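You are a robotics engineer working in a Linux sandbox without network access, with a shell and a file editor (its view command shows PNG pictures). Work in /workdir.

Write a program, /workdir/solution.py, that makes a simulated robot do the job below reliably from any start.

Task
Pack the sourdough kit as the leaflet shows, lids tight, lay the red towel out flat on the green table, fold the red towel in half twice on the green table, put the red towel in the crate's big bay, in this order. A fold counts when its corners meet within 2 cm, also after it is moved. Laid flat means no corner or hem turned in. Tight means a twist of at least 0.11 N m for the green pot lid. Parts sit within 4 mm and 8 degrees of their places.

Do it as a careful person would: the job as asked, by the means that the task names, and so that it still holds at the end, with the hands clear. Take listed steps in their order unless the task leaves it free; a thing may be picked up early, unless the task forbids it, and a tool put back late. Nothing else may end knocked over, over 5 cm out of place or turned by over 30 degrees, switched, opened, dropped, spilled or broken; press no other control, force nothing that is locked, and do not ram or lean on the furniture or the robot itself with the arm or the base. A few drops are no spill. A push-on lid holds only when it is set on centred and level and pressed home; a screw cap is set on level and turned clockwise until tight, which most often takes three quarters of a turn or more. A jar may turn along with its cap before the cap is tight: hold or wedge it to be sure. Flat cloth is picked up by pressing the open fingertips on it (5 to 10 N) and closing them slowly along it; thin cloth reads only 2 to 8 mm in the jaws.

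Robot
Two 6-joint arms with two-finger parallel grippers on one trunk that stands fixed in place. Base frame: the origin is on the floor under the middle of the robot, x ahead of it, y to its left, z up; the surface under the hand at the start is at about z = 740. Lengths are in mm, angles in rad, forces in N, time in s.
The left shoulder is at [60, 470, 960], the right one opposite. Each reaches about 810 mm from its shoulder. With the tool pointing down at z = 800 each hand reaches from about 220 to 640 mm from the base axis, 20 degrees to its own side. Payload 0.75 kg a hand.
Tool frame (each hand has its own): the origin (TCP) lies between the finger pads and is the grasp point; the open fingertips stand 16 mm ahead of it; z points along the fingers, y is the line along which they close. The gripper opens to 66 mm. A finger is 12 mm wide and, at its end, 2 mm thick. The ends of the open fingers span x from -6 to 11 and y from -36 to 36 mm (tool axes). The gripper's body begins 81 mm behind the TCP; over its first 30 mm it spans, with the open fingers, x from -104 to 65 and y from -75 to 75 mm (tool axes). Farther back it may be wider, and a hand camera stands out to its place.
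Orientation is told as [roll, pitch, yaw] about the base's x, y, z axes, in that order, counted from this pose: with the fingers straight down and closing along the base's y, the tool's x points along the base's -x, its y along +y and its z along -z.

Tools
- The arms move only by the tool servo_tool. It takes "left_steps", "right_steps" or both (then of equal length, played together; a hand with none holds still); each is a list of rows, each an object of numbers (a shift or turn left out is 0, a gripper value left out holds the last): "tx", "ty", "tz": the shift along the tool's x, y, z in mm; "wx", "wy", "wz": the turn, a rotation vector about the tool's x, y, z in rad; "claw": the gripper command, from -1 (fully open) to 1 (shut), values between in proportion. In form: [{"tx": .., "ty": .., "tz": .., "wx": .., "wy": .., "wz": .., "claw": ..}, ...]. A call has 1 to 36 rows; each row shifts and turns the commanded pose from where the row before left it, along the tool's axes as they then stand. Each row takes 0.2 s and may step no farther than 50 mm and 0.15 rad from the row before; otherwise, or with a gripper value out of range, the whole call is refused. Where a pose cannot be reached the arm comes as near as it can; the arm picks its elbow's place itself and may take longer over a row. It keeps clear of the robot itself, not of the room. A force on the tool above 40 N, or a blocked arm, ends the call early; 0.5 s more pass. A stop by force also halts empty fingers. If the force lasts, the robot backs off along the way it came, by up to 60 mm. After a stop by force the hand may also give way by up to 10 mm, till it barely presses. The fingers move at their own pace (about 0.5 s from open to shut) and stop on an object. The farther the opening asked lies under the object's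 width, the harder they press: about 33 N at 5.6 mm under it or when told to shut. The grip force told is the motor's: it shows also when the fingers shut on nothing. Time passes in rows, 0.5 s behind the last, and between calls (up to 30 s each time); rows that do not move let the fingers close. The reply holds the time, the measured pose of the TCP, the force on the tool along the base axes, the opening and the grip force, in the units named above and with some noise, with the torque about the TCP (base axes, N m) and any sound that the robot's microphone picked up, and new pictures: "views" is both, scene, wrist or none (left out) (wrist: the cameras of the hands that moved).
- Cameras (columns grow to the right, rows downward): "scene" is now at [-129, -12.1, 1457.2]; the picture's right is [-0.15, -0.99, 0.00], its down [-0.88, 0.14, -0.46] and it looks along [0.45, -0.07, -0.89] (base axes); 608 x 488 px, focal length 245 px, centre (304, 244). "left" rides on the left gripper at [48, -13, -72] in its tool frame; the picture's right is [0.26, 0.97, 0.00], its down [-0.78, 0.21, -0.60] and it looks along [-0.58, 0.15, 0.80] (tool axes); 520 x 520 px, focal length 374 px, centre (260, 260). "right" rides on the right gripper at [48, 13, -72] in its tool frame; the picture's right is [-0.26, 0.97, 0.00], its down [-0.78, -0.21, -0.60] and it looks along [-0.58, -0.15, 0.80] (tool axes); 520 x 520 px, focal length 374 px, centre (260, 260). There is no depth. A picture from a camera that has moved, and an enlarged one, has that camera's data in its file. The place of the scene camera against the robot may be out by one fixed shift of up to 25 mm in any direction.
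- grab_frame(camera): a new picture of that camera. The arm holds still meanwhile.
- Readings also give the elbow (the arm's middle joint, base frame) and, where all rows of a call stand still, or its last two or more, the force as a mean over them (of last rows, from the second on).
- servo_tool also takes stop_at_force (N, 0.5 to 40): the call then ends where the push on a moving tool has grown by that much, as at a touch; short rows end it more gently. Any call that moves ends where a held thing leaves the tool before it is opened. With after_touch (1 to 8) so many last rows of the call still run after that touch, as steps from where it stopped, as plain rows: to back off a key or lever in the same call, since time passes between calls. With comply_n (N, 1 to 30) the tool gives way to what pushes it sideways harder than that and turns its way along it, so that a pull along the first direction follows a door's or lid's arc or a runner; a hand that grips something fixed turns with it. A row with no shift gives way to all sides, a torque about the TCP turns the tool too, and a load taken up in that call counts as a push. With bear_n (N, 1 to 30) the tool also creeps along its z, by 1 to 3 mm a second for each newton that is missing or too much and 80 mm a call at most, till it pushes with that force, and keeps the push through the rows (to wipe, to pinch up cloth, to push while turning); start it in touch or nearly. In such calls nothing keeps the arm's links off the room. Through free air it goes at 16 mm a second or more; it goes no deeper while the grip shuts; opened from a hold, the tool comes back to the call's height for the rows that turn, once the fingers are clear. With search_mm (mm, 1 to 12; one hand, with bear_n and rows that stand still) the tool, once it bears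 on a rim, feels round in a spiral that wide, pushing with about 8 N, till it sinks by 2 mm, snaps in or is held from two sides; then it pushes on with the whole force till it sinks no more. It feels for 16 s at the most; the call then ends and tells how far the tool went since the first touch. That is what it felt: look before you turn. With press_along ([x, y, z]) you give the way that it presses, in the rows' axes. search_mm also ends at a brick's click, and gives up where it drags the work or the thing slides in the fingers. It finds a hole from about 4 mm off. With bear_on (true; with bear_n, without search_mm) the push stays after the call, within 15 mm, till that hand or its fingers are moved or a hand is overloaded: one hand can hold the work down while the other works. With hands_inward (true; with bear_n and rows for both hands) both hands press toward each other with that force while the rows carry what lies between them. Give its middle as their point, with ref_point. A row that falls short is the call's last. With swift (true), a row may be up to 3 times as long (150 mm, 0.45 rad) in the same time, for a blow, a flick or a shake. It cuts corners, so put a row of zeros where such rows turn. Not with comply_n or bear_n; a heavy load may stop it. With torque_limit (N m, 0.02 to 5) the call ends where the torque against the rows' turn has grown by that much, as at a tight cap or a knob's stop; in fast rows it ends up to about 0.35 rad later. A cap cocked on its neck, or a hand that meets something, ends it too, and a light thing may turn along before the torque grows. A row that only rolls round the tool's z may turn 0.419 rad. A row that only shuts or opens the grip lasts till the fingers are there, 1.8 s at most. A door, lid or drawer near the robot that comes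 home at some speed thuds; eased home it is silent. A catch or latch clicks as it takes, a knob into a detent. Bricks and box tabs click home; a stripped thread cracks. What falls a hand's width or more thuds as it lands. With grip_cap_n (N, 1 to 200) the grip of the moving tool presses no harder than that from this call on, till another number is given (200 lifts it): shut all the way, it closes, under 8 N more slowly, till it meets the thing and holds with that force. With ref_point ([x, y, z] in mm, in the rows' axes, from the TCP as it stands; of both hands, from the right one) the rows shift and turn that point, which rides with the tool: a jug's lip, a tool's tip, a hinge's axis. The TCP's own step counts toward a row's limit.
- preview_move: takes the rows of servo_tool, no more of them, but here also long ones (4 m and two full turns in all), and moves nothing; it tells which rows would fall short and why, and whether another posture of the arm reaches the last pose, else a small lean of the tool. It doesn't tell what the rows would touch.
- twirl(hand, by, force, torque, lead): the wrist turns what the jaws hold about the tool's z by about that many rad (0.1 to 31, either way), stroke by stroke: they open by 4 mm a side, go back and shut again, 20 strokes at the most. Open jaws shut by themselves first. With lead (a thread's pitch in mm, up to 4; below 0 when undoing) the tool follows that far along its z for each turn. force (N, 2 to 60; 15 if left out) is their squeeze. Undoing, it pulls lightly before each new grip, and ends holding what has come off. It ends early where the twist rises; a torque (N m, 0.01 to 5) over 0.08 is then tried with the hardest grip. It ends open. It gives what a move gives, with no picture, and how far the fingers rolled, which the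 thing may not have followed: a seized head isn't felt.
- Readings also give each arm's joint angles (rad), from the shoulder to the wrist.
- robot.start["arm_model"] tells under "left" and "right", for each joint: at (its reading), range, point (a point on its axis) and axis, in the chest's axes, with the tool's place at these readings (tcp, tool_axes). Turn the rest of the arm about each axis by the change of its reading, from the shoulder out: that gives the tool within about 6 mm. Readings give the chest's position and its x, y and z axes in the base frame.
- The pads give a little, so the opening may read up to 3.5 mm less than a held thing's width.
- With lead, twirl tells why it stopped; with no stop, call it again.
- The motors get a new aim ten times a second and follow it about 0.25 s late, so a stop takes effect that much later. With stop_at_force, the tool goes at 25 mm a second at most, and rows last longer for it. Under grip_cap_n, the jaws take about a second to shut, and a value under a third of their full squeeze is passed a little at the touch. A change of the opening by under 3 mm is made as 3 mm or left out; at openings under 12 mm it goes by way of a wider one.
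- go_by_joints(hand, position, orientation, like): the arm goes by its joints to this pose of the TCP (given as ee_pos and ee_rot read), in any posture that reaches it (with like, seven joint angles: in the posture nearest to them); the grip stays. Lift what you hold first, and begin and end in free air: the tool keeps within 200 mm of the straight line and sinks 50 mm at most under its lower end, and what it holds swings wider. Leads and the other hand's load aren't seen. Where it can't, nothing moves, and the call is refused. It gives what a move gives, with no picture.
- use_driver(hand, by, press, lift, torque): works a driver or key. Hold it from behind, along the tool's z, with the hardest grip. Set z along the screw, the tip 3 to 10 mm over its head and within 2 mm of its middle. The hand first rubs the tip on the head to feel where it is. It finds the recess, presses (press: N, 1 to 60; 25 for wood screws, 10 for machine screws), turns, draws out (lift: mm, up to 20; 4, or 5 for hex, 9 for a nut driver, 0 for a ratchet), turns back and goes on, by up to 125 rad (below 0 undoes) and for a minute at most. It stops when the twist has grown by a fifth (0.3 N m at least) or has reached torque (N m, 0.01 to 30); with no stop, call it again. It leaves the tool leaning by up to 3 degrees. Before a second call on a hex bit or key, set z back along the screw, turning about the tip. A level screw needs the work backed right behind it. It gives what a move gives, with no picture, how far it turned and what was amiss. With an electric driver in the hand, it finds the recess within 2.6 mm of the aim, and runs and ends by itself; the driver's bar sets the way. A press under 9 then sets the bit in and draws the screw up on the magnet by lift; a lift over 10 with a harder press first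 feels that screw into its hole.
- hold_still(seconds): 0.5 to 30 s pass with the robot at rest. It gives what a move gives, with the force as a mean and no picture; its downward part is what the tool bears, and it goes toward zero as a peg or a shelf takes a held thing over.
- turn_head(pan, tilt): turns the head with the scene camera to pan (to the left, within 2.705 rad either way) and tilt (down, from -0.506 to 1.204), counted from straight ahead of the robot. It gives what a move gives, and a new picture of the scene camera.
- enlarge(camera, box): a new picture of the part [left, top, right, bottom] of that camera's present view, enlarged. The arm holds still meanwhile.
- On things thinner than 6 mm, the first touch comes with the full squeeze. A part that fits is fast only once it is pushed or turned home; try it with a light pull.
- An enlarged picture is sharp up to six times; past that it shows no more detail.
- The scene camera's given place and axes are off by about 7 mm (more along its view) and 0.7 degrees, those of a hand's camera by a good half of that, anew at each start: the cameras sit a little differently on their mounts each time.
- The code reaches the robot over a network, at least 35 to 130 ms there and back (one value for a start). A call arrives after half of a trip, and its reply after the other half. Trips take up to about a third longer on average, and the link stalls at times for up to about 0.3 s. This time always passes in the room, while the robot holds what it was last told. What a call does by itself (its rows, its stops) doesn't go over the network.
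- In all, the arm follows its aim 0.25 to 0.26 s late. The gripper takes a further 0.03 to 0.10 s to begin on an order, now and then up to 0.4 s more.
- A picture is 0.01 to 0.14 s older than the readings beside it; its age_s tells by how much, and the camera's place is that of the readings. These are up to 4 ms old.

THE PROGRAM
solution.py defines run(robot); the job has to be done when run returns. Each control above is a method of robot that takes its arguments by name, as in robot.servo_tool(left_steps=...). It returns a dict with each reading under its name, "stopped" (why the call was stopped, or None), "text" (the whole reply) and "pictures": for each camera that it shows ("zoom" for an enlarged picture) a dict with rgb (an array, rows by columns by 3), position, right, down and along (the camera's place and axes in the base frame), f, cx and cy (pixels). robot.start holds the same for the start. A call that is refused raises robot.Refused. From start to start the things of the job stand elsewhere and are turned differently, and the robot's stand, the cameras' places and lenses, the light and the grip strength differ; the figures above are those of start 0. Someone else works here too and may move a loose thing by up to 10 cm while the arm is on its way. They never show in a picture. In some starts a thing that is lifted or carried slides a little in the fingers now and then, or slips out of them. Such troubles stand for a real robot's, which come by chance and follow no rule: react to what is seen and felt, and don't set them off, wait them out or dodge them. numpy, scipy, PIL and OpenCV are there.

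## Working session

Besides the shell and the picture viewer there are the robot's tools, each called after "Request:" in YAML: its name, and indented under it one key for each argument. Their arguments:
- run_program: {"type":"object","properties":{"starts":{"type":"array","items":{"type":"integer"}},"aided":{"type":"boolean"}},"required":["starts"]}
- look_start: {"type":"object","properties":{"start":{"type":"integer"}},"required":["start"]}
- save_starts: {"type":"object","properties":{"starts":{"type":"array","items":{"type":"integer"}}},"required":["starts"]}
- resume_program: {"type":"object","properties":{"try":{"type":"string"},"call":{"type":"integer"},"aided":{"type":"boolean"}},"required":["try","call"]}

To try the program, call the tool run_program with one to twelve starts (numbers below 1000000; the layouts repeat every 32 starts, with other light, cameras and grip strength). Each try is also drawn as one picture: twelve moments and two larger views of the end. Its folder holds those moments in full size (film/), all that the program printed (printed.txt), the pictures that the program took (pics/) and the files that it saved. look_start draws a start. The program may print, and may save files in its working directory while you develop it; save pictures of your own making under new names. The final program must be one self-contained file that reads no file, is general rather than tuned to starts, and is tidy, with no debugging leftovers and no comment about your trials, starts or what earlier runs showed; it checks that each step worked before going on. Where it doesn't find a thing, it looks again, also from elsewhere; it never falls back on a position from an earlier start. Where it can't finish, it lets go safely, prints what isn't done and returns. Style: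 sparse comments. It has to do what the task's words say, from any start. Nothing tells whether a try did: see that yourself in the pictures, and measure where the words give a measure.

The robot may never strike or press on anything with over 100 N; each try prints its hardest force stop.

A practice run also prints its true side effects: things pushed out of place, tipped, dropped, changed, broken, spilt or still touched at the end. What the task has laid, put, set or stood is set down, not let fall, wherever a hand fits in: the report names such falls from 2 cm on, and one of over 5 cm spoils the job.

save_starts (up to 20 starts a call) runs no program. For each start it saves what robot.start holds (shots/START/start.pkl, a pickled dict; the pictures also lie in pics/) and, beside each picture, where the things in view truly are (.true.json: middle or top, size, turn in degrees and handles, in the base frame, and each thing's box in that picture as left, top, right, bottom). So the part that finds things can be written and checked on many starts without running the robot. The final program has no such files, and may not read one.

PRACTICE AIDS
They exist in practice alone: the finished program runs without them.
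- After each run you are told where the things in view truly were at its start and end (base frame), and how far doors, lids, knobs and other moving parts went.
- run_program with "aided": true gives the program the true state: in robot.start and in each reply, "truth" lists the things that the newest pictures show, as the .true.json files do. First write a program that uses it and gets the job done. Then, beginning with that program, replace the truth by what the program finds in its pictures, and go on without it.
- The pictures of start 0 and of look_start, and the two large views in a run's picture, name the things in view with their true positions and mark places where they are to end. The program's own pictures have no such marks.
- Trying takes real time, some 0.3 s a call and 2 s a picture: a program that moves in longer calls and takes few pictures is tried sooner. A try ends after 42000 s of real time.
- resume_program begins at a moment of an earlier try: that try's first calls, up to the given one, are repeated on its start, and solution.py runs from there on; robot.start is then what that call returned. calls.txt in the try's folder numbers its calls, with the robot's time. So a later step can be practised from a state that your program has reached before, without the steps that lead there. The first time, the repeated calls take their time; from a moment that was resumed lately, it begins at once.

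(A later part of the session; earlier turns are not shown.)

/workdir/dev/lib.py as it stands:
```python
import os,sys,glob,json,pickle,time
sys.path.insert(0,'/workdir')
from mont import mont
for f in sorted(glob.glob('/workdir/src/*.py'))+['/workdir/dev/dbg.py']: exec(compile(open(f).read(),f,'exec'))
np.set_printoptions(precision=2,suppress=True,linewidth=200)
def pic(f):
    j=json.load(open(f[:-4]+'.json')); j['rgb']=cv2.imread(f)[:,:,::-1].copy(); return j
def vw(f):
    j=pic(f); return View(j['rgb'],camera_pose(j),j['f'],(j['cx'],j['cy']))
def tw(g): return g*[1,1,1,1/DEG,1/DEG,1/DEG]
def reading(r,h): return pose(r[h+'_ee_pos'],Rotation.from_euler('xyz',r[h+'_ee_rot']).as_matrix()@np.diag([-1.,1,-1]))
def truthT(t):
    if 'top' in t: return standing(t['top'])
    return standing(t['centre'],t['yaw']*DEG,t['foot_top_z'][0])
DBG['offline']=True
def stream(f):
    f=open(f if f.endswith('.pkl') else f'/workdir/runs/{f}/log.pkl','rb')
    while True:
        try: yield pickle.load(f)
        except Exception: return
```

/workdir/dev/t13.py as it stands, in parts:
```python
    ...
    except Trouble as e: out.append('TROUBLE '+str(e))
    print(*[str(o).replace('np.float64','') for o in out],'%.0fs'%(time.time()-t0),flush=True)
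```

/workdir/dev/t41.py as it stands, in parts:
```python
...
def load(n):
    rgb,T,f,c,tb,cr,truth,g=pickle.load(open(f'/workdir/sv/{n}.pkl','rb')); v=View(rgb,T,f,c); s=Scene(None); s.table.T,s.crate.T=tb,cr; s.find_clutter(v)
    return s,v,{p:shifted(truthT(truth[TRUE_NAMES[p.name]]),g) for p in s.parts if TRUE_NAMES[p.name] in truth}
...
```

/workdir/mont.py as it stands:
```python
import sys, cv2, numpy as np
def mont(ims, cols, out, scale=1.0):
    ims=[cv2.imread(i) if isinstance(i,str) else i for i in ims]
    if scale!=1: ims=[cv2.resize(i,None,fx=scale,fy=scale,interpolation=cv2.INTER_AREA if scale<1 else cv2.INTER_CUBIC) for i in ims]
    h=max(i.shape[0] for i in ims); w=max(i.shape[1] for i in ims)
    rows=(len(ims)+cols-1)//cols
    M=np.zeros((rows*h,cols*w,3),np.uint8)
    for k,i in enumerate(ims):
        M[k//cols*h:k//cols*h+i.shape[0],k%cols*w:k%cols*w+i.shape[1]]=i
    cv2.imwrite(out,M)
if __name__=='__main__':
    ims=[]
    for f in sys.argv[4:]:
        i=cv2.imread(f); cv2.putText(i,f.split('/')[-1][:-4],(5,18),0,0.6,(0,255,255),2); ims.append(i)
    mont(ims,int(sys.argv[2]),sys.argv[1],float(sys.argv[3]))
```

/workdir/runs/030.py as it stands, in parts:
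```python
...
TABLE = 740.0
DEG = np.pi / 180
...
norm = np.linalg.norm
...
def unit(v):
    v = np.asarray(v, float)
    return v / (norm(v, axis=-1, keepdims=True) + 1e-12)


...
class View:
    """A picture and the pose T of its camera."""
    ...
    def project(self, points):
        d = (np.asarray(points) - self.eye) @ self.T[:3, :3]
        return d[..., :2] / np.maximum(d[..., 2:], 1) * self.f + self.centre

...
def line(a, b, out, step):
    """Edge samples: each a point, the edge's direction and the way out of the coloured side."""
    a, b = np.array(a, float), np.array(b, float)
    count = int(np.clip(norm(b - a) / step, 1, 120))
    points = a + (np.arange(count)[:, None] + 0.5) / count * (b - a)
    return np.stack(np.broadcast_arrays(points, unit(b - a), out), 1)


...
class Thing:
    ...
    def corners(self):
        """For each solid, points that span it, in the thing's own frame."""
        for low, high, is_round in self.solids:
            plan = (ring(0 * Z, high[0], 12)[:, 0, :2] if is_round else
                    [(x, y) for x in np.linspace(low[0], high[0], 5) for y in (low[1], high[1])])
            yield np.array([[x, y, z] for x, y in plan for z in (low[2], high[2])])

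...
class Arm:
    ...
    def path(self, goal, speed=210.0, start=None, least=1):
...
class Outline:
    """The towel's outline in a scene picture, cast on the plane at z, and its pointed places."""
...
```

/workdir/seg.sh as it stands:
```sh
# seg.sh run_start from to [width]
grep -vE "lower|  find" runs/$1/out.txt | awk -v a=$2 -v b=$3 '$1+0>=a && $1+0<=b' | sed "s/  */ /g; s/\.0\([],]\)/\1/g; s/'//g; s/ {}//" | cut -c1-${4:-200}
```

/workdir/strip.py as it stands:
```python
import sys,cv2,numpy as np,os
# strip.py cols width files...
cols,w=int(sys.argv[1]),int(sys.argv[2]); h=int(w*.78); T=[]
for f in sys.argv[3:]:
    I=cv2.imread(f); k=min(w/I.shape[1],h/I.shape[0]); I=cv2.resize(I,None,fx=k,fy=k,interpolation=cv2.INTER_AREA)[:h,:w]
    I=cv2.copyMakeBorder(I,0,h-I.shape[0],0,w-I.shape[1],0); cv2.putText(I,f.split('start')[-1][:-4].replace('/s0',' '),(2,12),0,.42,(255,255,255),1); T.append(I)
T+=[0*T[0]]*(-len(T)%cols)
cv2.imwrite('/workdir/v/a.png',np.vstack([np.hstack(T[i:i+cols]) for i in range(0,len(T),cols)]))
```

```bash
cd /workdir; grep -v "moved True" runs/030_start10/out.txt | sed 's/np.float64//g' | cut -c1-230 | grep -v "sight\|find \|RAW" | head -120; ls runs/030_start10/*.jpg | xargs -n1 basename | tr '\n' ' '
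```

```text
0 0s RESUME 021_start10:172 312.6
1 314s STEP level
5 323s level left 0.02 [[(740.5715917866974), (740.5655670772395)], [(740.543778763101), (740.8723724678647)]] [378.1 210.9 742.3]
5 323s level right -0.25 [[(740.5715917866974), (740.5655670772395)], [(740.543778763101), (740.8723724678647)]] [ 349.7 -121.7  742.7]
7 329s STEP flatten
9 329s   look area 1.011 flaw 7.9 [395.1 356.6 394.7 353.5] [[267, -132], [623, -135], [623, 259], [269, 262]] [([619, 256], 97), ([271, 264], 84), ([265, -133], 86), ([622, -131], 101)]
9 329s   CLOTH  [[263, -128, 741], [616, -122, 746], [618, 262, 741], [266, 268, 745]] 1.0 757.0 {}
13 340s   smoothed [('left', array([-22.6,  23.6,   0.3]), 62.2), ('right', array([-22.2, -23.6,   0. ]), 62.2)]
17 348s   look area 1.010 flaw 8.4 [394.6 354.3 395.2 355.1] [[269, -134], [623, -134], [623, 260], [268, 260]] [([619, 255], 96), ([269, 262], 86), ([268, -135], 85), ([622, -131], 100)]
17 348s   CLOTH  [[266, -130, 741], [616, -122, 746], [618, 262, 741], [265, 266, 745]] 1.0 757.0 {}
21 358s   smoothed [('left', array([20.8, 18.8,  1.6]), 62.0), ('right', array([ 18.8, -16.7,   3.6]), 61.8)]
25 364s   look area 1.003 flaw 7.3 [396.9 354.5 389.  355.1] [[269, -135], [623, -132], [623, 256], [268, 261]] [([620, 253], 92), ([270, 261], 86), ([269, -136], 85), ([622, -126], 102)]
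25 364s   CLOTH  [[266, -130, 741], [618, -120, 741], [619, 259, 741], [266, 267, 745]] 1.0 753.0 {}
25 364s NEATEN 1 True True True
25 364s STEP fold_lengthwise
27 364s   look area 1.000 flaw 7.2 [396.2 353.9 388.6 354.7] [[268, -134], [622, -131], [622, 256], [267, 261]] [([619, 253], 91), ([269, 260], 86), ([268, -135], 85), ([620, -126], 103)]
27 364s   CLOTH  [[266, -130, 741], [618, -120, 741], [619, 259, 741], [266, 267, 745]] 1.0 753.0 {}
34 385s pinch left [446.9 241.2 742. ] lean 0 [ 0.6 -0.5 -1. ] 2.2 50.0
34 385s pinch right [ 447.4 -115.6  742. ] lean 0 [-0.4 -0.2 -1. ] 2.2 50.0
37 389s   CLOTH lifted [[448, -131, 796], [452, -126, 800], [462, 261, 796], [444, 265, 793]] 0.08 974.0 {}
41 403s   CLOTH hung [[620, -3, 753], [641, 10, 767], [468, 357, 753], [452, 353, 749]] 0.12 928.0 {}
43 407s   CLOTH laid [[604, -12, 741], [599, -6, 743], [438, 345, 742], [433, 348, 741]] 0.49 772.0 {}
48 417s   look area 0.492 flaw 6.6 [397.8 174.8 391.2 171. ] [[450, -89], [607, -13], [440, 340], [284, 271]] [([432, 340], 91), ([283, 270], 88), ([450, -91], 84), ([600, -19], 102)]
48 417s   CLOTH  [[602, -13, 741], [598, -7, 744], [438, 344, 742], [432, 348, 741]] 0.51 755.0 {}
52 428s   smoothed [('left', array([-2.3, 31.3, -0.2]), 62.5), ('right', array([ 18.8, -19.2,   3.5]), 62.0)]
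56 435s   look area 0.493 flaw 5.8 [397.9 174.1 388.3 172.8] [[451, -90], [607, -12], [440, 337], [281, 269]] [([432, 338], 93), ([282, 268], 89), ([452, -92], 85), ([603, -17], 101)]
56 435s   CLOTH  [[603, -12, 741], [600, -7, 743], [437, 342, 741], [432, 346, 741]] 0.51 752.0 {}
56 435s fold1 [40 37 35 33 33 35 34 34 35 35 34 33 35 34]
56 435s STEP fold_across
58 435s   look area 0.495 flaw 5.9 [398.4 173.7 388.9 173.4] [[453, -90], [608, -12], [440, 338], [281, 269]] [([434, 338], 93), ([282, 269], 89), ([451, -91], 85), ([603, -18], 102)]
58 435s   CLOTH  [[603, -12, 741], [600, -7, 743], [437, 342, 741], [432, 346, 741]] 0.51 752.0 {}
65 462s pinch left [501.6 149.6 742. ] lean 20 [-0.6 -2.9  1.6] 3.0 50.0
65 462s pinch right [380.8  91.6 742. ] lean 32 [2.6 1.9 1.6] 5.5 50.0
68 468s   smoothed [('left', array([-0.7, -1.5,  1.7]), 49.2), ('right', array([ 2.3, -0.2,  2.3]), 50.0)]
72 477s   look area 0.494 flaw 11.4 [395.2 172.9 383.1 180.3] [[452, -90], [604, -9], [442, 337], [277, 264]] [([436, 336], 94), ([282, 265], 91), ([464, -88], 90), ([607, -10], 105)]
72 477s   CLOTH  [[608, -4, 741], [599, 16, 742], [438, 340, 741], [434, 343, 741]] 0.5 755.0 {}
79 499s pinch left [500.8 148.9 742. ] lean 20 [-0.1 -1.7  1.7] 3.8 50.0
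79 499s pinch right [377.  88. 742.] lean 32 [2.6 1.8 1.6] 3.2 50.0
82 509s   smoothed [('left', array([ 0.4, -0.6,  1.7]), 49.2), ('right', array([ 0.3, -0.1,  2. ]), 50.0)]
86 518s   look area 0.491 flaw 11.9 [394.9 174.6 373.6 183.5] [[457, -89], [605, 3], [436, 336], [270, 258]] [([430, 335], 93), ([278, 262], 91), ([468, -84], 91), ([611, 5], 101)]
86 518s   CLOTH  [[611, 12, 741], [600, 28, 743], [433, 338, 742], [430, 342, 741]] 0.5 766.0 {}
93 535s   ! servo_tool {'stopped': 'stopped in row 10 (left hand): the held thing left the tool; the commanded pose is now the measured one'}
95 538s pinch left [495.4 152.6 742. ] lean 20 [-0.9  0.4  2.9] 2.8 5.0
95 538s pinch right [376.1  87.3 742. ] lean 32 [-0.5 -0.2  2.3] 2.8 5.0
98 552s   smoothed [('left', array([ 2.1, -1.1,  1.7]), 49.0), ('right', array([2.6, 1. , 2.1]), 49.8)]
102 561s   look area 0.485 flaw 11.9 [388.7 176.5 376.6 179.7] [[454, -93], [607, -5], [450, 336], [288, 257]] [([612, -2], 101), ([523, 204], 130), ([438, 332], 111), ([294, 260], 89), ([466, -88], 92)]
102 561s   CLOTH  [[613, 3, 741], [603, 17, 743], [458, 323, 741], [438, 339, 741]] 0.5 759.0 {}
110 588s pinch left [498.3 147.  742. ] lean 20 [ 0.8 -3.4  1.3] 6.8 50.0
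110 588s pinch right [383.1  86.  742. ] lean 32 [3.9 3.4 1.7] 5.0 50.0
113 592s   CLOTH lifted [[528, 167, 795], [517, 146, 836], [501, 190, 799], [516, 170, 792]] 0.08 994.0 {}
117 604s   CLOTH hung [[557, 196, 753], [558, 168, 793], [515, 196, 756], [547, 192, 752]] 0.08 950.0 {}
119 607s   CLOTH laid [[534, 198, 742], [491, 196, 751], [510, 197, 741], [524, 192, 742]] 0.25 769.0 {}
124 621s   look area 0.256 flaw 24.5 [174.3 208.7 185.4 194.1] [[297, 73], [496, 10], [532, 192], [344, 241]] [([535, 191], 88), ([348, 242], 84), ([305, 72], 105), ([467, 19], 135), ([510, 38], 95)]
124 621s   CLOTH  [[534, 198, 742], [492, 196, 751], [510, 197, 741], [524, 192, 742]] 0.26 769.0 {}
129 631s   smoothed [('left', array([26.4, 10. ,  0.7]), 62.5)]
133 637s   look area 0.254 flaw 24.4 [174.3 206.9 184.4 192.3] [[293, 77], [488, 7], [531, 187], [347, 242]] [([535, 185], 87), ([350, 244], 83), ([299, 77], 103), ([461, 17], 139), ([502, 33], 96)]
133 637s   CLOTH  [[538, 192, 741], [497, 194, 746], [514, 193, 741], [527, 187, 741]] 0.26 770.0 {}
133 637s STEP fetch
139 637s drag [ 403.8 -452.   777.7] [-27.5 161.7   0.   -0.   -0.  -29.1] 259.8551878151512 130.9419924416964 crate to [ 527.6 -287.7  740. ]
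144 646s      lower [-0.5  0.1  6.2] 0.0
145 647s      lower [-0.1  0.2  1.7] 0.5
146 648s      lower [-0.2  0.2 -0.7] 0.2
148 652s drawn [-1.7  4.1  3.5] 5.8 [-3.8, -4.2, -1.4]
159 660s   TRUE crate [521.0, -276.0, 758.0] tilt 0 yaw 37.0 est-true [ 1.6 -0.8 -0. ] tilt 0.0 yaw 37.2 {}
159 660s drag [ 445.9 -383.1  777.7] [-91.9  77.1   0.    0.   -0.  -19.3] 128.70398596585702 26.229105916860302 crate to [ 461.4 -236.9  740. ]
164 670s      lower [-1.3  1.5  6.2] 0.0
165 670s      lower [0.8 1.2 2.7] 1.5
166 671s      lower [ 1.   0.1 -0.8] 0.9
168 676s drawn [-3.4 -0.2 -0. ] 5.8 [6.1, 0.9, -7.4]
179 684s   TRUE crate [454.0, -232.0, 758.0] tilt 0 yaw 17.0 est-true [ 1.2 -1.2 -0. ] tilt 0.0 yaw 16.8 {}
179 684s drag [ 312.1 -186.1  777.7] [-28.2  10.2   0.    0.   -0.    0.7] 23.466536941307226 6.772302083938864 crate to [ 429.6 -227.   740. ]
185 696s      lower [0.7 1.8 9.1] 0.0
186 697s      lower [-0.1  0.3  3.4] 0.0
187 698s      lower [ 0.   0.3 -0.1] 0.4
189 700s drawn [ 5.4 -4.3 -0.7] 6.0 [8.4, 1.7, -2.7]
200 711s   TRUE crate [429.0, -225.0, 758.0] tilt 0 yaw 17.0 est-true [ 1.  -0.8 -0. ] tilt 0.0 yaw 17.0 {}
200 711s STEP stow
202 711s   look area 0.253 flaw 24.3 [173.9 206.  184.  192.1] [[292, 76], [486, 7], [529, 186], [345, 242]] [([533, 184], 88), ([348, 243], 84), ([298, 77], 103), ([459, 17], 137), ([501, 34], 96)]
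202 711s   CLOTH  [[538, 192, 741], [497, 194, 746], [514, 193, 741], [527, 187, 741]] 0.26 770.0 {}
210 727s pinch left [361.6 209.8 742. ] lean 19 [-1.5 -3.1  2.3] 8.5 50.0
210 727s pinch right [321.2  84.3 742. ] lean 34 [-7.9  8.7  2.3] 6.2 50.0
215 736s   CLOTH hung [[508, -35, 775], [523, -55, 809], [503, -40, 777], [506, -41, 776]] 0.09 962.0 {}
217 739s   CLOTH laid [[488, -33, 746], [443, -57, 750], [449, -45, 746], [471, -55, 746]] 0.24 792.0 {}
228 749s   look area 0.255 flaw 7.6 [170.6 207.4 183.7 193. ] [[367, -272], [562, -202], [481, -38], [304, -113]] [([489, -38], 87), ([305, -112], 94), ([365, -274], 84), ([562, -195], 85)]
228 749s   CLOTH  [[488, -33, 746], [444, -56, 750], [449, -45, 746], [472, -55, 746]] 0.25 788.0 {}
233 761s   smoothed [('left', array([17.6, 10.7,  0.4]), 62.2)]
237 768s   look area 0.252 flaw 9.3 [170.6 208.2 182.8 188. ] [[365, -272], [561, -201], [475, -40], [302, -114]] [([479, -39], 93), ([304, -111], 94), ([361, -273], 83), ([559, -191], 87)]
237 768s   CLOTH  [[480, -34, 746], [440, -56, 750], [449, -45, 746], [469, -56, 746]] 0.25 787.0 {}
d0139_survey.jpg d0142_right.jpg d0159_survey.jpg d0162_right.jpg d0179_survey.jpg d0183_right.jpg d0200_survey.jpg d0226_survey.jpg s0009_look.jpg s0017_look.jpg s0025_look.jpg s0027_look.jpg s0037_lifted.jpg s0041_hung.jpg s0043_laid.jpg s0048_look.jpg s0056_look.jpg s0058_look.jpg s0072_look.jpg s0086_look.jpg s0102_look.jpg s0113_lifted.jpg s0117_hung.jpg s0119_laid.jpg s0124_look.jpg s0133_look.jpg s0202_look.jpg s0215_hung.jpg s0217_laid.jpg s0228_look.jpg s0237_look.jpg 
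```

```bash
cd /workdir && python3 - <<'E'
exec(open('dev/lib.py').read())
L=list(stream('030_start10'))
for i in (0,5,25,48,58,110,124,133,200,237): print(i,L[i][0],L[i][2].get('time_s'),round(L[i][3]))
E
cd runs/030_start10; python3 ../../strip.py 4 480 s0025_look.jpg s0037_lifted.jpg s0041_hung.jpg s0043_laid.jpg s0056_look.jpg s0072_look.jpg s0102_look.jpg s0113_lifted.jpg s0117_hung.jpg s0124_look.jpg s0215_hung.jpg s0237_look.jpg
```

```text
0 hold_still 313.7 16
5 servo_tool 325.5 143
25 enlarge None 544
48 servo_tool 418.7 1318
58 servo_tool 436.0 1504
110 servo_tool 589.0 3938
124 servo_tool 622.1 4466
133 enlarge None 4634
200 enlarge None 5410Traceback (most recent call last):
  File "<stdin>", line 3, in <module>
IndexError: list index out of range
```

View /workdir/v/a.png

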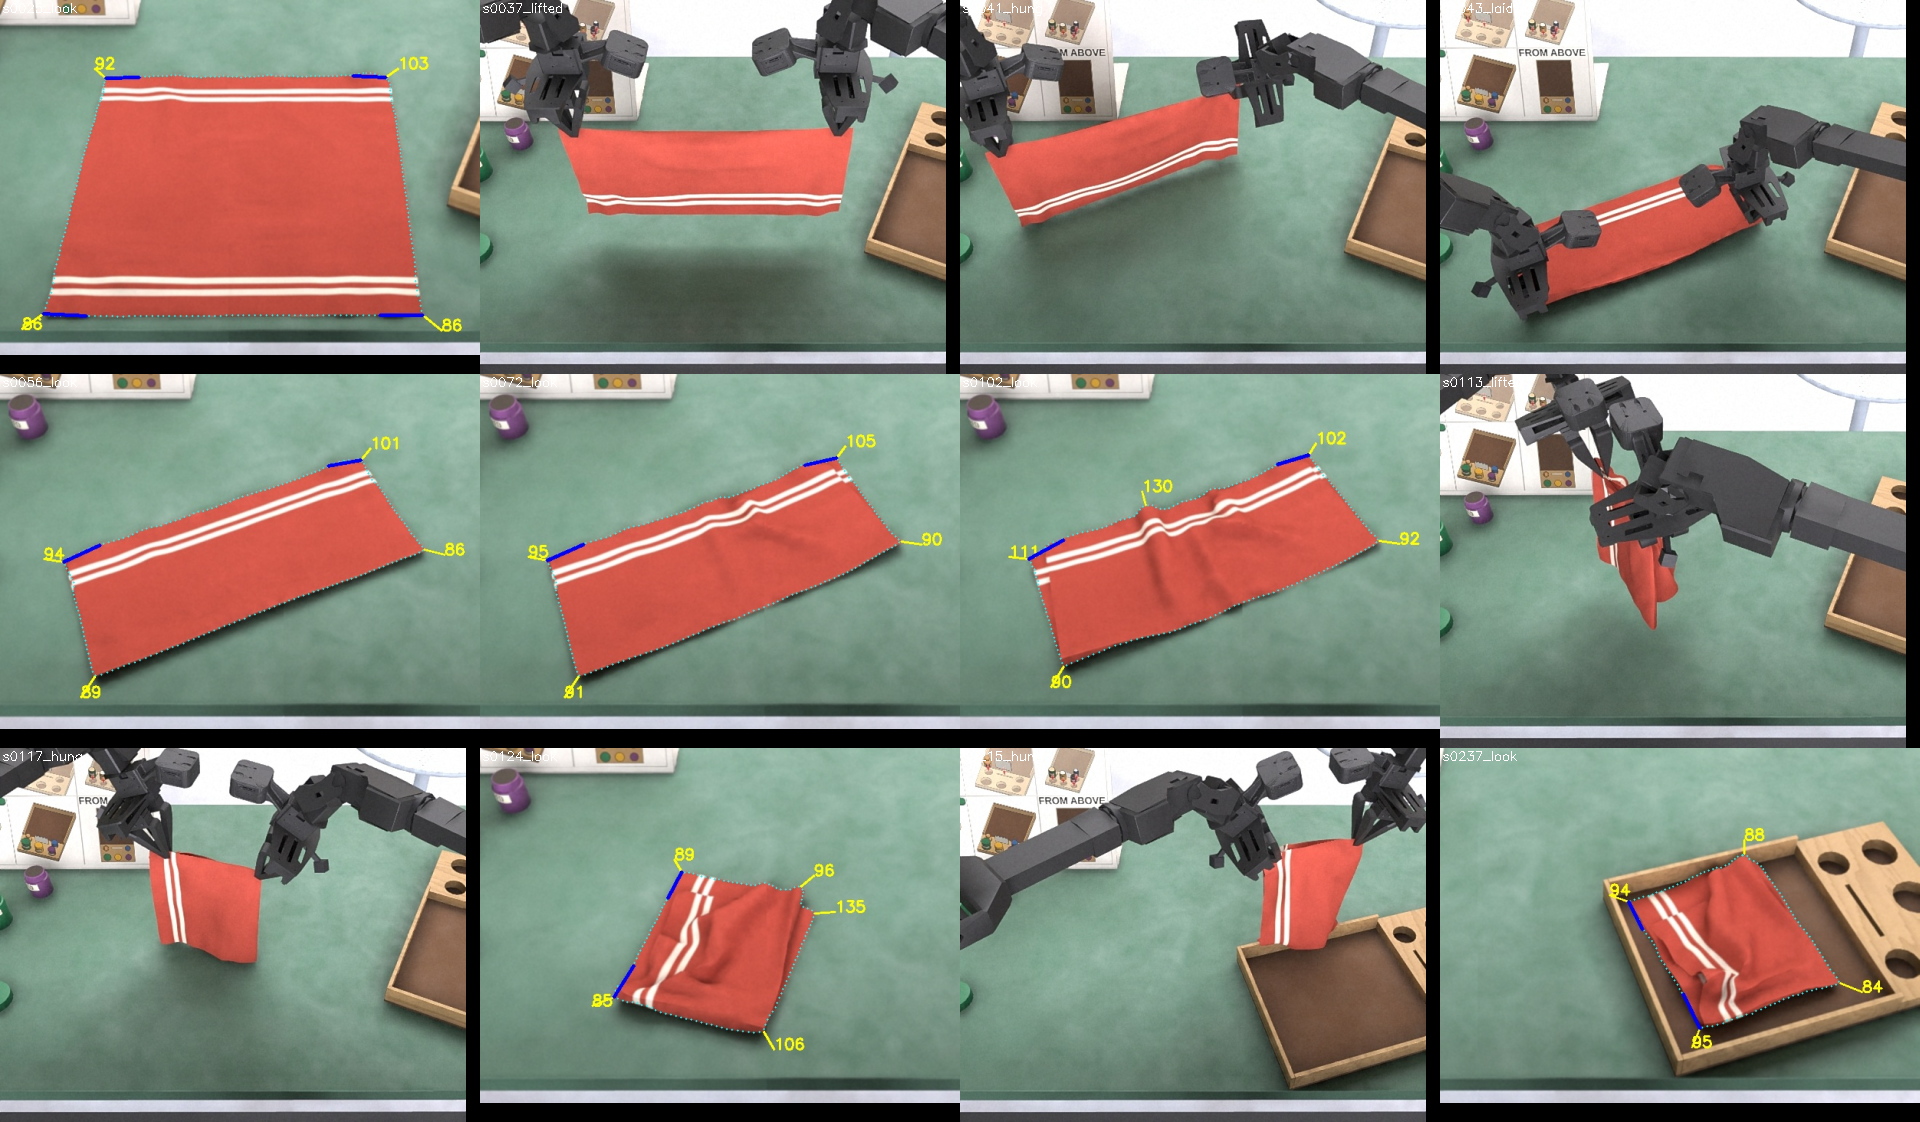

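```bash
cd /workdir && python3 - <<'E'
exec(open('dev/lib.py').read())
L=list(stream('030_start10')); t=313; r0=0
for i,(n,k,r,rt) in enumerate(L):
    rows=k.get('left_steps') or k.get('right_steps') or []
    if 'time_s' in r:
        if 24<i<70 or 109<i<124: print(i+1,len(rows),'claw' if rows and 'claw' in rows[0] else '','%.1f'%(r['time_s']-t),'exp %.1f'%(len(rows)*.2+.6),round(rt-r0),r['left_ft_force'][2],r['right_ft_force'][2],[ (a+':'+str(b))[:90] for a,b in r.items() if 'joints allow' in a or 'times' in a or a=='taken'],end=' | ')
        t=r['time_s']; r0=rt
print()
for d in sorted(glob.glob('runs/028_start*')):
    L=[(r['time_s'],rt) for n,k,r,rt in stream(d[5:]) if 'time_s' in r]; A=np.array(L)
    print(d,int(A[-1,0]),int(A[-1,1]),np.int32(np.diff(np.interp(np.arange(0,A[-1,0],100),A[:,0],A[:,1]))/100))
E
```

```text
28 1 claw 1.4 exp 0.8 13 -3.0 -2.9 ["left joints allow a turn about the tool's z of:[2.443, -3.491]", "right joints allow a turn about the tool's z of:[3.491, -2.443]"] | 29 18  4.3 exp 4.2 42 2.3 0.7 ["left joints allow a turn about the tool's z of:[1.92, -4.014]", "right joints allow a turn about the tool's z of:[3.84, -2.094]"] | 32 4  1.5 exp 1.4 14 2.2 2.3 ["left joints allow a turn about the tool's z of:[1.92, -4.014]", "right joints allow a turn about the tool's z of:[3.84, -2.094]"] | 33 8  2.2 exp 2.2 22 9.0 10.5 ["left joints allow a turn about the tool's z of:[2.094, -4.014]", "right joints allow a turn about the tool's z of:[3.84, -2.094]"] | 34 11 claw 11.9 exp 2.8 173 9.5 9.2 ["left joints allow a turn about the tool's z of:[2.094, -4.014]", "right joints allow a turn about the tool's z of:[3.84, -2.094]"] | 35 4  1.4 exp 1.4 22 -4.0 -5.6 ["left joints allow a turn about the tool's z of:[2.094, -4.014]", "right joints allow a turn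 about the tool's z of:[3.84, -2.094]"] | 36 8  2.2 exp 2.2 35 -3.2 -3.2 ["left joints allow a turn about the tool's z of:[1.92, -4.014]", "right joints allow a turn about the tool's z of:[3.84, -2.094]"] | 38 26  6.1 exp 5.8 109 -2.4 -3.7 ["left joints allow a turn about the tool's z of:[2.443, -3.665]", "right joints allow a turn about the tool's z of:[3.665, -2.269]"] | 39 31  6.8 exp 6.8 117 -1.2 -1.8 ["left joints allow a turn about the tool's z of:[2.269, -3.665]", "right joints allow a turn about the tool's z of:[4.189, -1.745]"] | 40 6  1.8 exp 1.8 29 2.5 1.9 ["left joints allow a turn about the tool's z of:[2.269, -3.665]", "right joints allow a turn about the tool's z of:[4.189, -1.745]"] | 42 15  3.6 exp 3.6 66 2.5 -3.4 ["left joints allow a turn about the tool's z of:[2.618, -3.316]", "right joints allow a turn about the tool's z of:[4.189, -1.745]"] | 44 2 claw 2.9 exp 1.0 48 1.8 0.9 ["left joints allow a turn about the tool's z of:[2.618, -3.316]", "right joints allow a turn about the tool's z of:[4.189, -1.745]"] | 45 9  2.4 exp 2.4 27 -4.1 -3.7 ["left joints allow a turn about the tool's z of:[2.793, -3.316]", "right joints allow a turn about the tool's z of:[4.189, -1.745]"] | 46 22  5.0 exp 5.0 47 -2.0 -2.4 ["left joints allow a turn about the tool's z of:[2.443, -3.491]", "right joints allow a turn about the tool's z of:[3.491, -2.443]"] | 49 1 claw 1.4 exp 0.8 13 -2.1 -1.6 ["left joints allow a turn about the tool's z of:[2.443, -3.491]", "right joints allow a turn about the tool's z of:[3.491, -2.443]"] | 50 21  4.8 exp 4.8 42 2.8 3.2 ["left joints allow a turn about the tool's z of:[3.491, -2.443]", "right joints allow a turn about the tool's z of:[2.618, -3.316]"] | 51 8  2.2 exp 2.2 25 4.6 6.5 ["left joints allow a turn about the tool's z of:[3.665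, -2.443]", "right joints allow a turn about the tool's z of:[2.618, -3.316]"] | 52 6 claw 1.9 exp 1.8 31 -0.5 -1.1 ["left joints allow a turn about the tool's z of:[3.491, -2.443]", "right joints allow a turn about the tool's z of:[2.793, -3.142]"] | 53 5  1.6 exp 1.6 21 -4.1 -4.0 ["left joints allow a turn about the tool's z of:[3.491, -2.443]", "right joints allow a turn about the tool's z of:[2.793, -3.316]"] | 54 24  5.4 exp 5.4 53 -2.4 -2.8 ["left joints allow a turn about the tool's z of:[2.443, -3.491]", "right joints allow a turn about the tool's z of:[3.491, -2.443]"] | 59 1 claw 1.4 exp 0.8 14 -3.8 -3.6 ["left joints allow a turn about the tool's z of:[2.443, -3.491]", "right joints allow a turn about the tool's z of:[3.491, -2.443]"] | 60 28  6.3 exp 6.2 60 1.2 1.2 ["left joints allow a turn about the tool's z of:[0.698, -5.236]", "right joints allow a turn about the tool's z of:[1.92, -4.014]"] | 63 5  1.7 exp 1.6 18 -3.2 0.8 ["left joints allow a turn about the tool's z of:[0.873, -5.236]", "right joints allow a turn about the tool's z of:[1.92, -4.014]"] | 64 8  2.2 exp 2.2 31 11.9 12.5 ["left joints allow a turn about the tool's z of:[0.698, -5.236]", "right joints allow a turn about the tool's z of:[1.92, -4.014]"] | 65 11 claw 15.7 exp 2.8 337 11.8 9.5 ["left joints allow a turn about the tool's z of:[0.698, -5.236]", "right joints allow a turn about the tool's z of:[1.92, -4.014]"] | 66 4  1.4 exp 1.4 33 -4.0 -5.3 ["left joints allow a turn about the tool's z of:[0.873, -5.236]", "right joints allow a turn about the tool's z of:[1.92, -4.014]"] | 67 5  1.5 exp 1.6 36 8.2 8.2 ["left joints allow a turn about the tool's z of:[0.698, -5.236]", "right joints allow a turn about the tool's z of:[1.92, -4.014]"] | 68 6 claw 3.4 exp 1.8 76 7.4 -1.2 ["left joints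 allow a turn about the tool's z of:[0.698, -5.236]", "right joints allow a turn about the tool's z of:[2.094, -4.014]"] | 69 5  1.6 exp 1.6 25 -2.5 -3.8 ["left joints allow a turn about the tool's z of:[0.873, -5.236]", "right joints allow a turn about the tool's z of:[1.92, -4.014]"] | 70 31  6.8 exp 6.8 68 -2.9 -3.0 ["left joints allow a turn about the tool's z of:[2.443, -3.491]", "right joints allow a turn about the tool's z of:[3.491, -2.443]"] | 111 4  1.4 exp 1.4 27 -4.9 -4.8 ["left joints allow a turn about the tool's z of:[0.873, -5.236]", "right joints allow a turn about the tool's z of:[2.094, -4.014]"] | 112 9  2.9 exp 2.4 52 2.5 -3.8 ["left joints allow a turn about the tool's z of:[0.873, -5.061]", "right joints allow a turn about the tool's z of:[2.269, -3.665]"] | 114 35  7.7 exp 7.6 140 -3.4 -3.7 ["left joints allow a turn about the tool's z of:[2.269, -3.665]", "right joints allow a turn about the tool's z of:[3.665, -2.269]"] | 115 8  2.4 exp 2.2 44 -2.6 -1.9 ["left joints allow a turn about the tool's z of:[1.571, -4.363]", "right joints allow a turn about the tool's z of:[3.665, -2.443]"] | 116 6  1.7 exp 1.8 29 2.3 -0.4 ["left joints allow a turn about the tool's z of:[1.571, -4.363]", "right joints allow a turn about the tool's z of:[3.665, -2.269]"] | 118 13  3.3 exp 3.2 63 5.6 2.5 ["left joints allow a turn about the tool's z of:[1.222, -4.712]", "right joints allow a turn about the tool's z of:[3.491, -2.618]"] | 120 2 claw 6.4 exp 1.0 117 0.3 2.0 ["left joints allow a turn about the tool's z of:[1.396, -4.712]", "right joints allow a turn about the tool's z of:[3.491, -2.618]"] | 121 9  2.4 exp 2.4 29 -4.1 -4.2 ["left joints allow a turn about the tool's z of:[1.396, -4.538]", "right joints allow a turn about the tool's z of:[3.316, -2.618]"]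 | 122 23  5.2 exp 5.2 45 -2.7 -1.1 ["left joints allow a turn about the tool's z of:[2.443, -3.491]", "right joints allow a turn about the tool's z of:[3.491, -2.443]"] | 
runs/028_start0 1775 7504 [ 2  2  2  2  2  2  2  2  2  2  2  2  6  7 10  6 10]
runs/028_start1 996 6685 [2 7 9 7 8 6 7 6 6]
runs/028_start10 957 6580 [3 8 7 9 6 6 6 6 7]
runs/028_start11 1995 7528 [2 2 2 2 2 2 2 2 2 2 2 2 2 2 8 7 6 5 5]
runs/028_start13 1487 7500 [ 2  2  2  2  2  2  2  3  9  5  6 10  8  7]
runs/028_start14 1105 7501 [2 7 9 7 6 5 6 5 6 9 7]
runs/028_start19 964 7129 [ 5 10  8  8  5  5  9  6  7]
runs/028_start20 2127 7506 [ 2  2  2  2  2  2  2  2  2  2  2  2  2  2  2  2  2  6 10 10  9]
runs/028_start24 974 7499 [2 8 7 8 8 6 8 9 9]
runs/028_start25 921 7508 [ 5 10 10  8  8  8  8  6  6]
runs/028_start31 1923 7506 [2 2 2 2 2 2 3 2 3 3 3 3 2 2 2 6 8 9 5]
runs/028_start5 1715 7501 [2 2 2 2 2 2 2 2 2 7 6 5 5 7 6 5 7]
```

```bash
cd /workdir && cat > dev/t53.py <<'E'
exec(open('dev/lib.py').read())
import re
for d in sorted(glob.glob('runs/0[123]*_start*')):
    f=d+'/out.txt'
    if not os.path.exists(f): continue
    P=[l for l in open(f) if ' pinch ' in l]
    by={}
    for l in P: by.setdefault(int(l.split()[0]),[]).append(l)
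    want={}
    for n,ls in by.items():
        if len(ls)!=2: continue
        v=[[float(x) for x in re.findall(r'-?\d+\.?\d*',l.split(' pinch ')[1])] for l in ls]
        if norm(np.subtract(v[0][:2],v[1][:2]))<175: want[n]=v
    if not want: continue
    L=list(stream(d[5:]))
    for n,v in want.items():
        i=n-1; k=L[i][1]; rows=k.get('left_steps',[]); t0=[r['time_s'] for _,_,r,_ in L[:i] if 'time_s' in r][-1]
        sh=sum(abs(r.get('ty',0)) for r in rows)
        print(d[5:],n,'rows',len(rows),'sh %.0f'%sh,'%.1fs'%(L[i][2]['time_s']-t0),'|'.join(' lean %.0f z %.1f w %.1f F %.0f '%(a[3],a[2]+a[6]-740-6.5*np.sin(a[3]*DEG),a[7],L[i-1][2].get(h+'_ft_force',[0]*3)[2]) for a,h in zip(v,('left','right'))))
E
python3 dev/t53.py 2>&1 | tail -40
```

```text
023_start1 30 rows 4 sh 9 1.5s  lean 0 z 2.2 w 10.8 F 12 | lean 0 z 0.4 w 10.4 F 12 
025_start10 32 rows 6 sh 25 1.8s  lean 25 z -0.0 w 2.2 F 3 | lean 21 z 1.2 w 2.2 F 7 
025_start10 105 rows 6 sh 21 1.7s  lean 43 z 48.1 w 0.0 F 0 | lean 29 z 50.6 w 0.0 F 2 
026_start10 54 rows 6 sh 25 1.8s  lean 26 z 0.3 w 2.0 F 10 | lean 18 z 1.8 w 7.0 F 15 
027_start10 41 rows 6 sh 0 7.4s  lean 17 z 1.5 w 6.2 F 10 | lean 29 z 0.3 w 3.0 F 11 
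027_start10 108 rows 6 sh 25 1.7s  lean 16 z 2.9 w 5.8 F 13 | lean 30 z 2.0 w 4.5 F 12 
028_start10 543 rows 6 sh 0 7.6s  lean 17 z 1.1 w 8.0 F 9 | lean 29 z 0.4 w 7.0 F 12 
028_start10 591 rows 11 sh 30 3.3s  lean 16 z 2.8 w 4.0 F 18 | lean 30 z 1.6 w 4.0 F 12 
028_start11 1368 rows 6 sh 0 9.0s  lean 15 z 1.8 w 0.0 F 15 | lean 29 z 0.8 w 8.0 F 11 
028_start11 1382 rows 6 sh 0 12.0s  lean 15 z 1.8 w 0.0 F 12 | lean 29 z 0.9 w 7.0 F 11 
028_start19 352 rows 6 sh 0 7.6s  lean 16 z 2.2 w 2.2 F 12 | lean 29 z 2.0 w 7.4 F 12 
028_start19 532 rows 6 sh 0 7.6s  lean 17 z 1.8 w 7.8 F 13 | lean 29 z 2.1 w 7.2 F 13 
028_start19 579 rows 14 sh 40 3.4s  lean 17 z 3.8 w 4.5 F 17 | lean 29 z 2.7 w 6.2 F 12 
028_start5 985 rows 1 sh 0 1.0s  lean 15 z 2.5 w 2.3 F 4 | lean 29 z 1.7 w 4.0 F 2 
030_start10 65 rows 11 sh 0 15.7s  lean 20 z 1.4 w 3.0 F 12 | lean 32 z 0.2 w 5.5 F 12 
030_start10 79 rows 11 sh 0 11.1s  lean 20 z 1.5 w 3.8 F 10 | lean 32 z 0.2 w 3.2 F 11 
030_start10 95 rows 2 sh 0 1.2s  lean 20 z 2.7 w 2.8 F 4 | lean 32 z 0.9 w 2.8 F 3 
030_start10 110 rows 11 sh 0 15.0s  lean 20 z 1.1 w 6.8 F 12 | lean 32 z 0.3 w 5.0 F 12 
030_start10 210 rows 11 sh 32 2.8s  lean 19 z 2.2 w 8.5 F 14 | lean 34 z 0.7 w 6.2 F 18 
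```

```bash
cd /workdir && cat > dev/t54.py <<'E'
import glob,re,os,numpy as np
R=[]
for d in sorted(glob.glob('runs/02[3-9]*_start*')+glob.glob('runs/03*_start*')):
    f=d+'/out.txt'
    if not os.path.exists(f): continue
    for l in open(f):
        if ' pinch ' in l:
            v=[float(x) for x in re.findall(r'-?\d+\.?\d*(?:e[-+]\d+)?',l.split(' pinch ')[1])]
            R.append((d[5:],int(l.split()[0]),v[3],v[2]+v[6]-740-5.6*np.sin(np.radians(v[3])),v[7]))
for lo,hi in ((0,3),(3,12),(12,22),(22,50)):
    S=[r for r in R if lo<=r[2]<hi]; w=np.array([r[4] for r in S]); z=np.array([r[3] for r in S])
    print(lo,hi,len(S),'miss',(w<.8).sum(),np.histogram(w,[0,.8,1.8,2.6,3.3,4,5,7,20])[0],'z single',np.percentile(z[(w>1.5)&(w<3.3)],[10,50,90]).round(1))
print([(r[0],r[1],r[2],round(float(r[3]),1)) for r in R if r[4]<.8])
E
python3 dev/t54.py; ls runs/028_start11/s13[5-9]*; bash seg.sh 028_start11 1360 1400 200 | grep -v moved
```

```text
0 3 316 miss 4 [  4   1  85 123  29  25  13  33] z single [0.9 1.6 2.7]
3 12 11 miss 0 [0 0 1 5 0 3 0 2] z single [-0.1  1.4  2.5]
12 22 28 miss 2 [2 0 4 5 3 3 4 6] z single [1.1 1.8 3.2]
22 50 26 miss 2 [2 0 3 3 1 3 5 6] z single [-0.2  0.6  1.1]
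[('025_start10', 105, 43.0, 48.7), ('025_start10', 105, 29.0, 51.1), ('028_start10', 417, 0.0, 9.4), ('028_start11', 1368, 15.0, 2.1), ('028_start11', 1382, 15.0, 2.1), ('028_start14', 451, 0.0, 10.1), ('028_start14', 570, 0.0, 7.4), ('028_start31', 1275, 0.0, 4.0)]
runs/028_start11/s1352_hung.jpg
runs/028_start11/s1354_laid.jpg
runs/028_start11/s1359_look.jpg
runs/028_start11/s1361_look.jpg
runs/028_start11/s1375_look.jpg
runs/028_start11/s1389_look.jpg
1361 1891s look area 0.504 flaw 10.2 [396.7 173.5 403.4 177.5] [[452, -84], [609, -11], [440, 355], [282, 274]] [([433, 349], 96), ([284, 275], 90), ([458, -84], 89), ([608, -15], 100)]
1361 1891s CLOTH [[448, 346, 746], [456, 338, 742], [623, -18, 748], [619, -2, 747]] 0.51 754.0
1368 1912s pinch left [509.1 159.3 742. ] lean 15 [ 0.1 -2.7 1.5] 0.0 50.0
1368 1912s pinch right [379.1 96.9 742. ] lean 29 [2.9 0.5 2. ] 8.0 50.0
1371 1924s smoothed [(left, array([0.1, 0.1, 3.6]), 50.2), (right, array([2. , 1.1, 2.5]), 50.0)]
1375 1932s look area 0.497 flaw 18.6 [382.3 167.5 403. 186.1] [[439, -75], [598, -20], [453, 355], [286, 274]] [([438, 346], 100), ([287, 276], 91), ([434, -78], 94), ([594, -23], 98)]
1375 1932s CLOTH [[454, 344, 745], [463, 335, 741], [609, -26, 747], [604, -13, 746]] 0.5 755.0
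1382 1956s pinch left [507.2 155.9 742. ] lean 15 [-0.2 -0.5 1.5] 0.0 50.0
1382 1956s pinch right [376.6 102.9 742. ] lean 29 [4.3 0.7 2.1] 7.0 50.0
1385 1968s smoothed [(left, array([-0.5, -0.4, 5. ]), 49.5), (right, array([0.5, 0.1, 2.8]), 49.8)]
1389 1976s look area 0.489 flaw 18.3 [370.6 169.2 405. 184.8] [[432, -72], [597, -32], [458, 348], [291, 269]] [([442, 339], 100), ([291, 269], 91), ([416, -76], 95), ([583, -35], 99)]
1389 1976s CLOTH [[460, 336, 744], [468, 328, 741], [597, -40, 748], [593, -26, 746]] 0.5 756.0
1396 1996s CAP
```

```bash
cd /workdir && cat > dev/t55.py <<'E'
exec(open('dev/lib.py').read())
ims=[]
for f in sys.argv[1:]:
    png,T,ff,c,tr,g=pickle.load(open('runs/'+f+'.pkl','rb')); v=View(cv2.imdecode(png,1),T,ff,c); o=Outline(v,TABLE+4)
    a,b=o.corners[2],o.corners[1]; u=unit(b-a); n=np.cross(u,Z)
    S,D=np.meshgrid(np.arange(-15,415,.25),np.arange(-20,75,.25))
    P=a+S[...,None]*u+D[...,None]*n; uv=np.float32(v.project(P))
    I=cv2.remap(np.float32(v.rgb),uv[...,0],uv[...,1],cv2.INTER_CUBIC); I=np.uint8(np.clip(I,0,255))[...,::-1].copy()
    for s in range(0,400,20): cv2.line(I,((s+15)*4,0),((s+15)*4,20),(0,0,0),1); cv2.putText(I,str(s),((s+15)*4+2,18),0,.5,(0,0,0),1)
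    ims.append(I)
cv2.imwrite('v/a.png',np.vstack(ims))
E
python3 dev/t55.py 028_start11/v1361 028_start11/v1375 030_start10/v0086 030_start10/v0102
```

```text
(no output)
```

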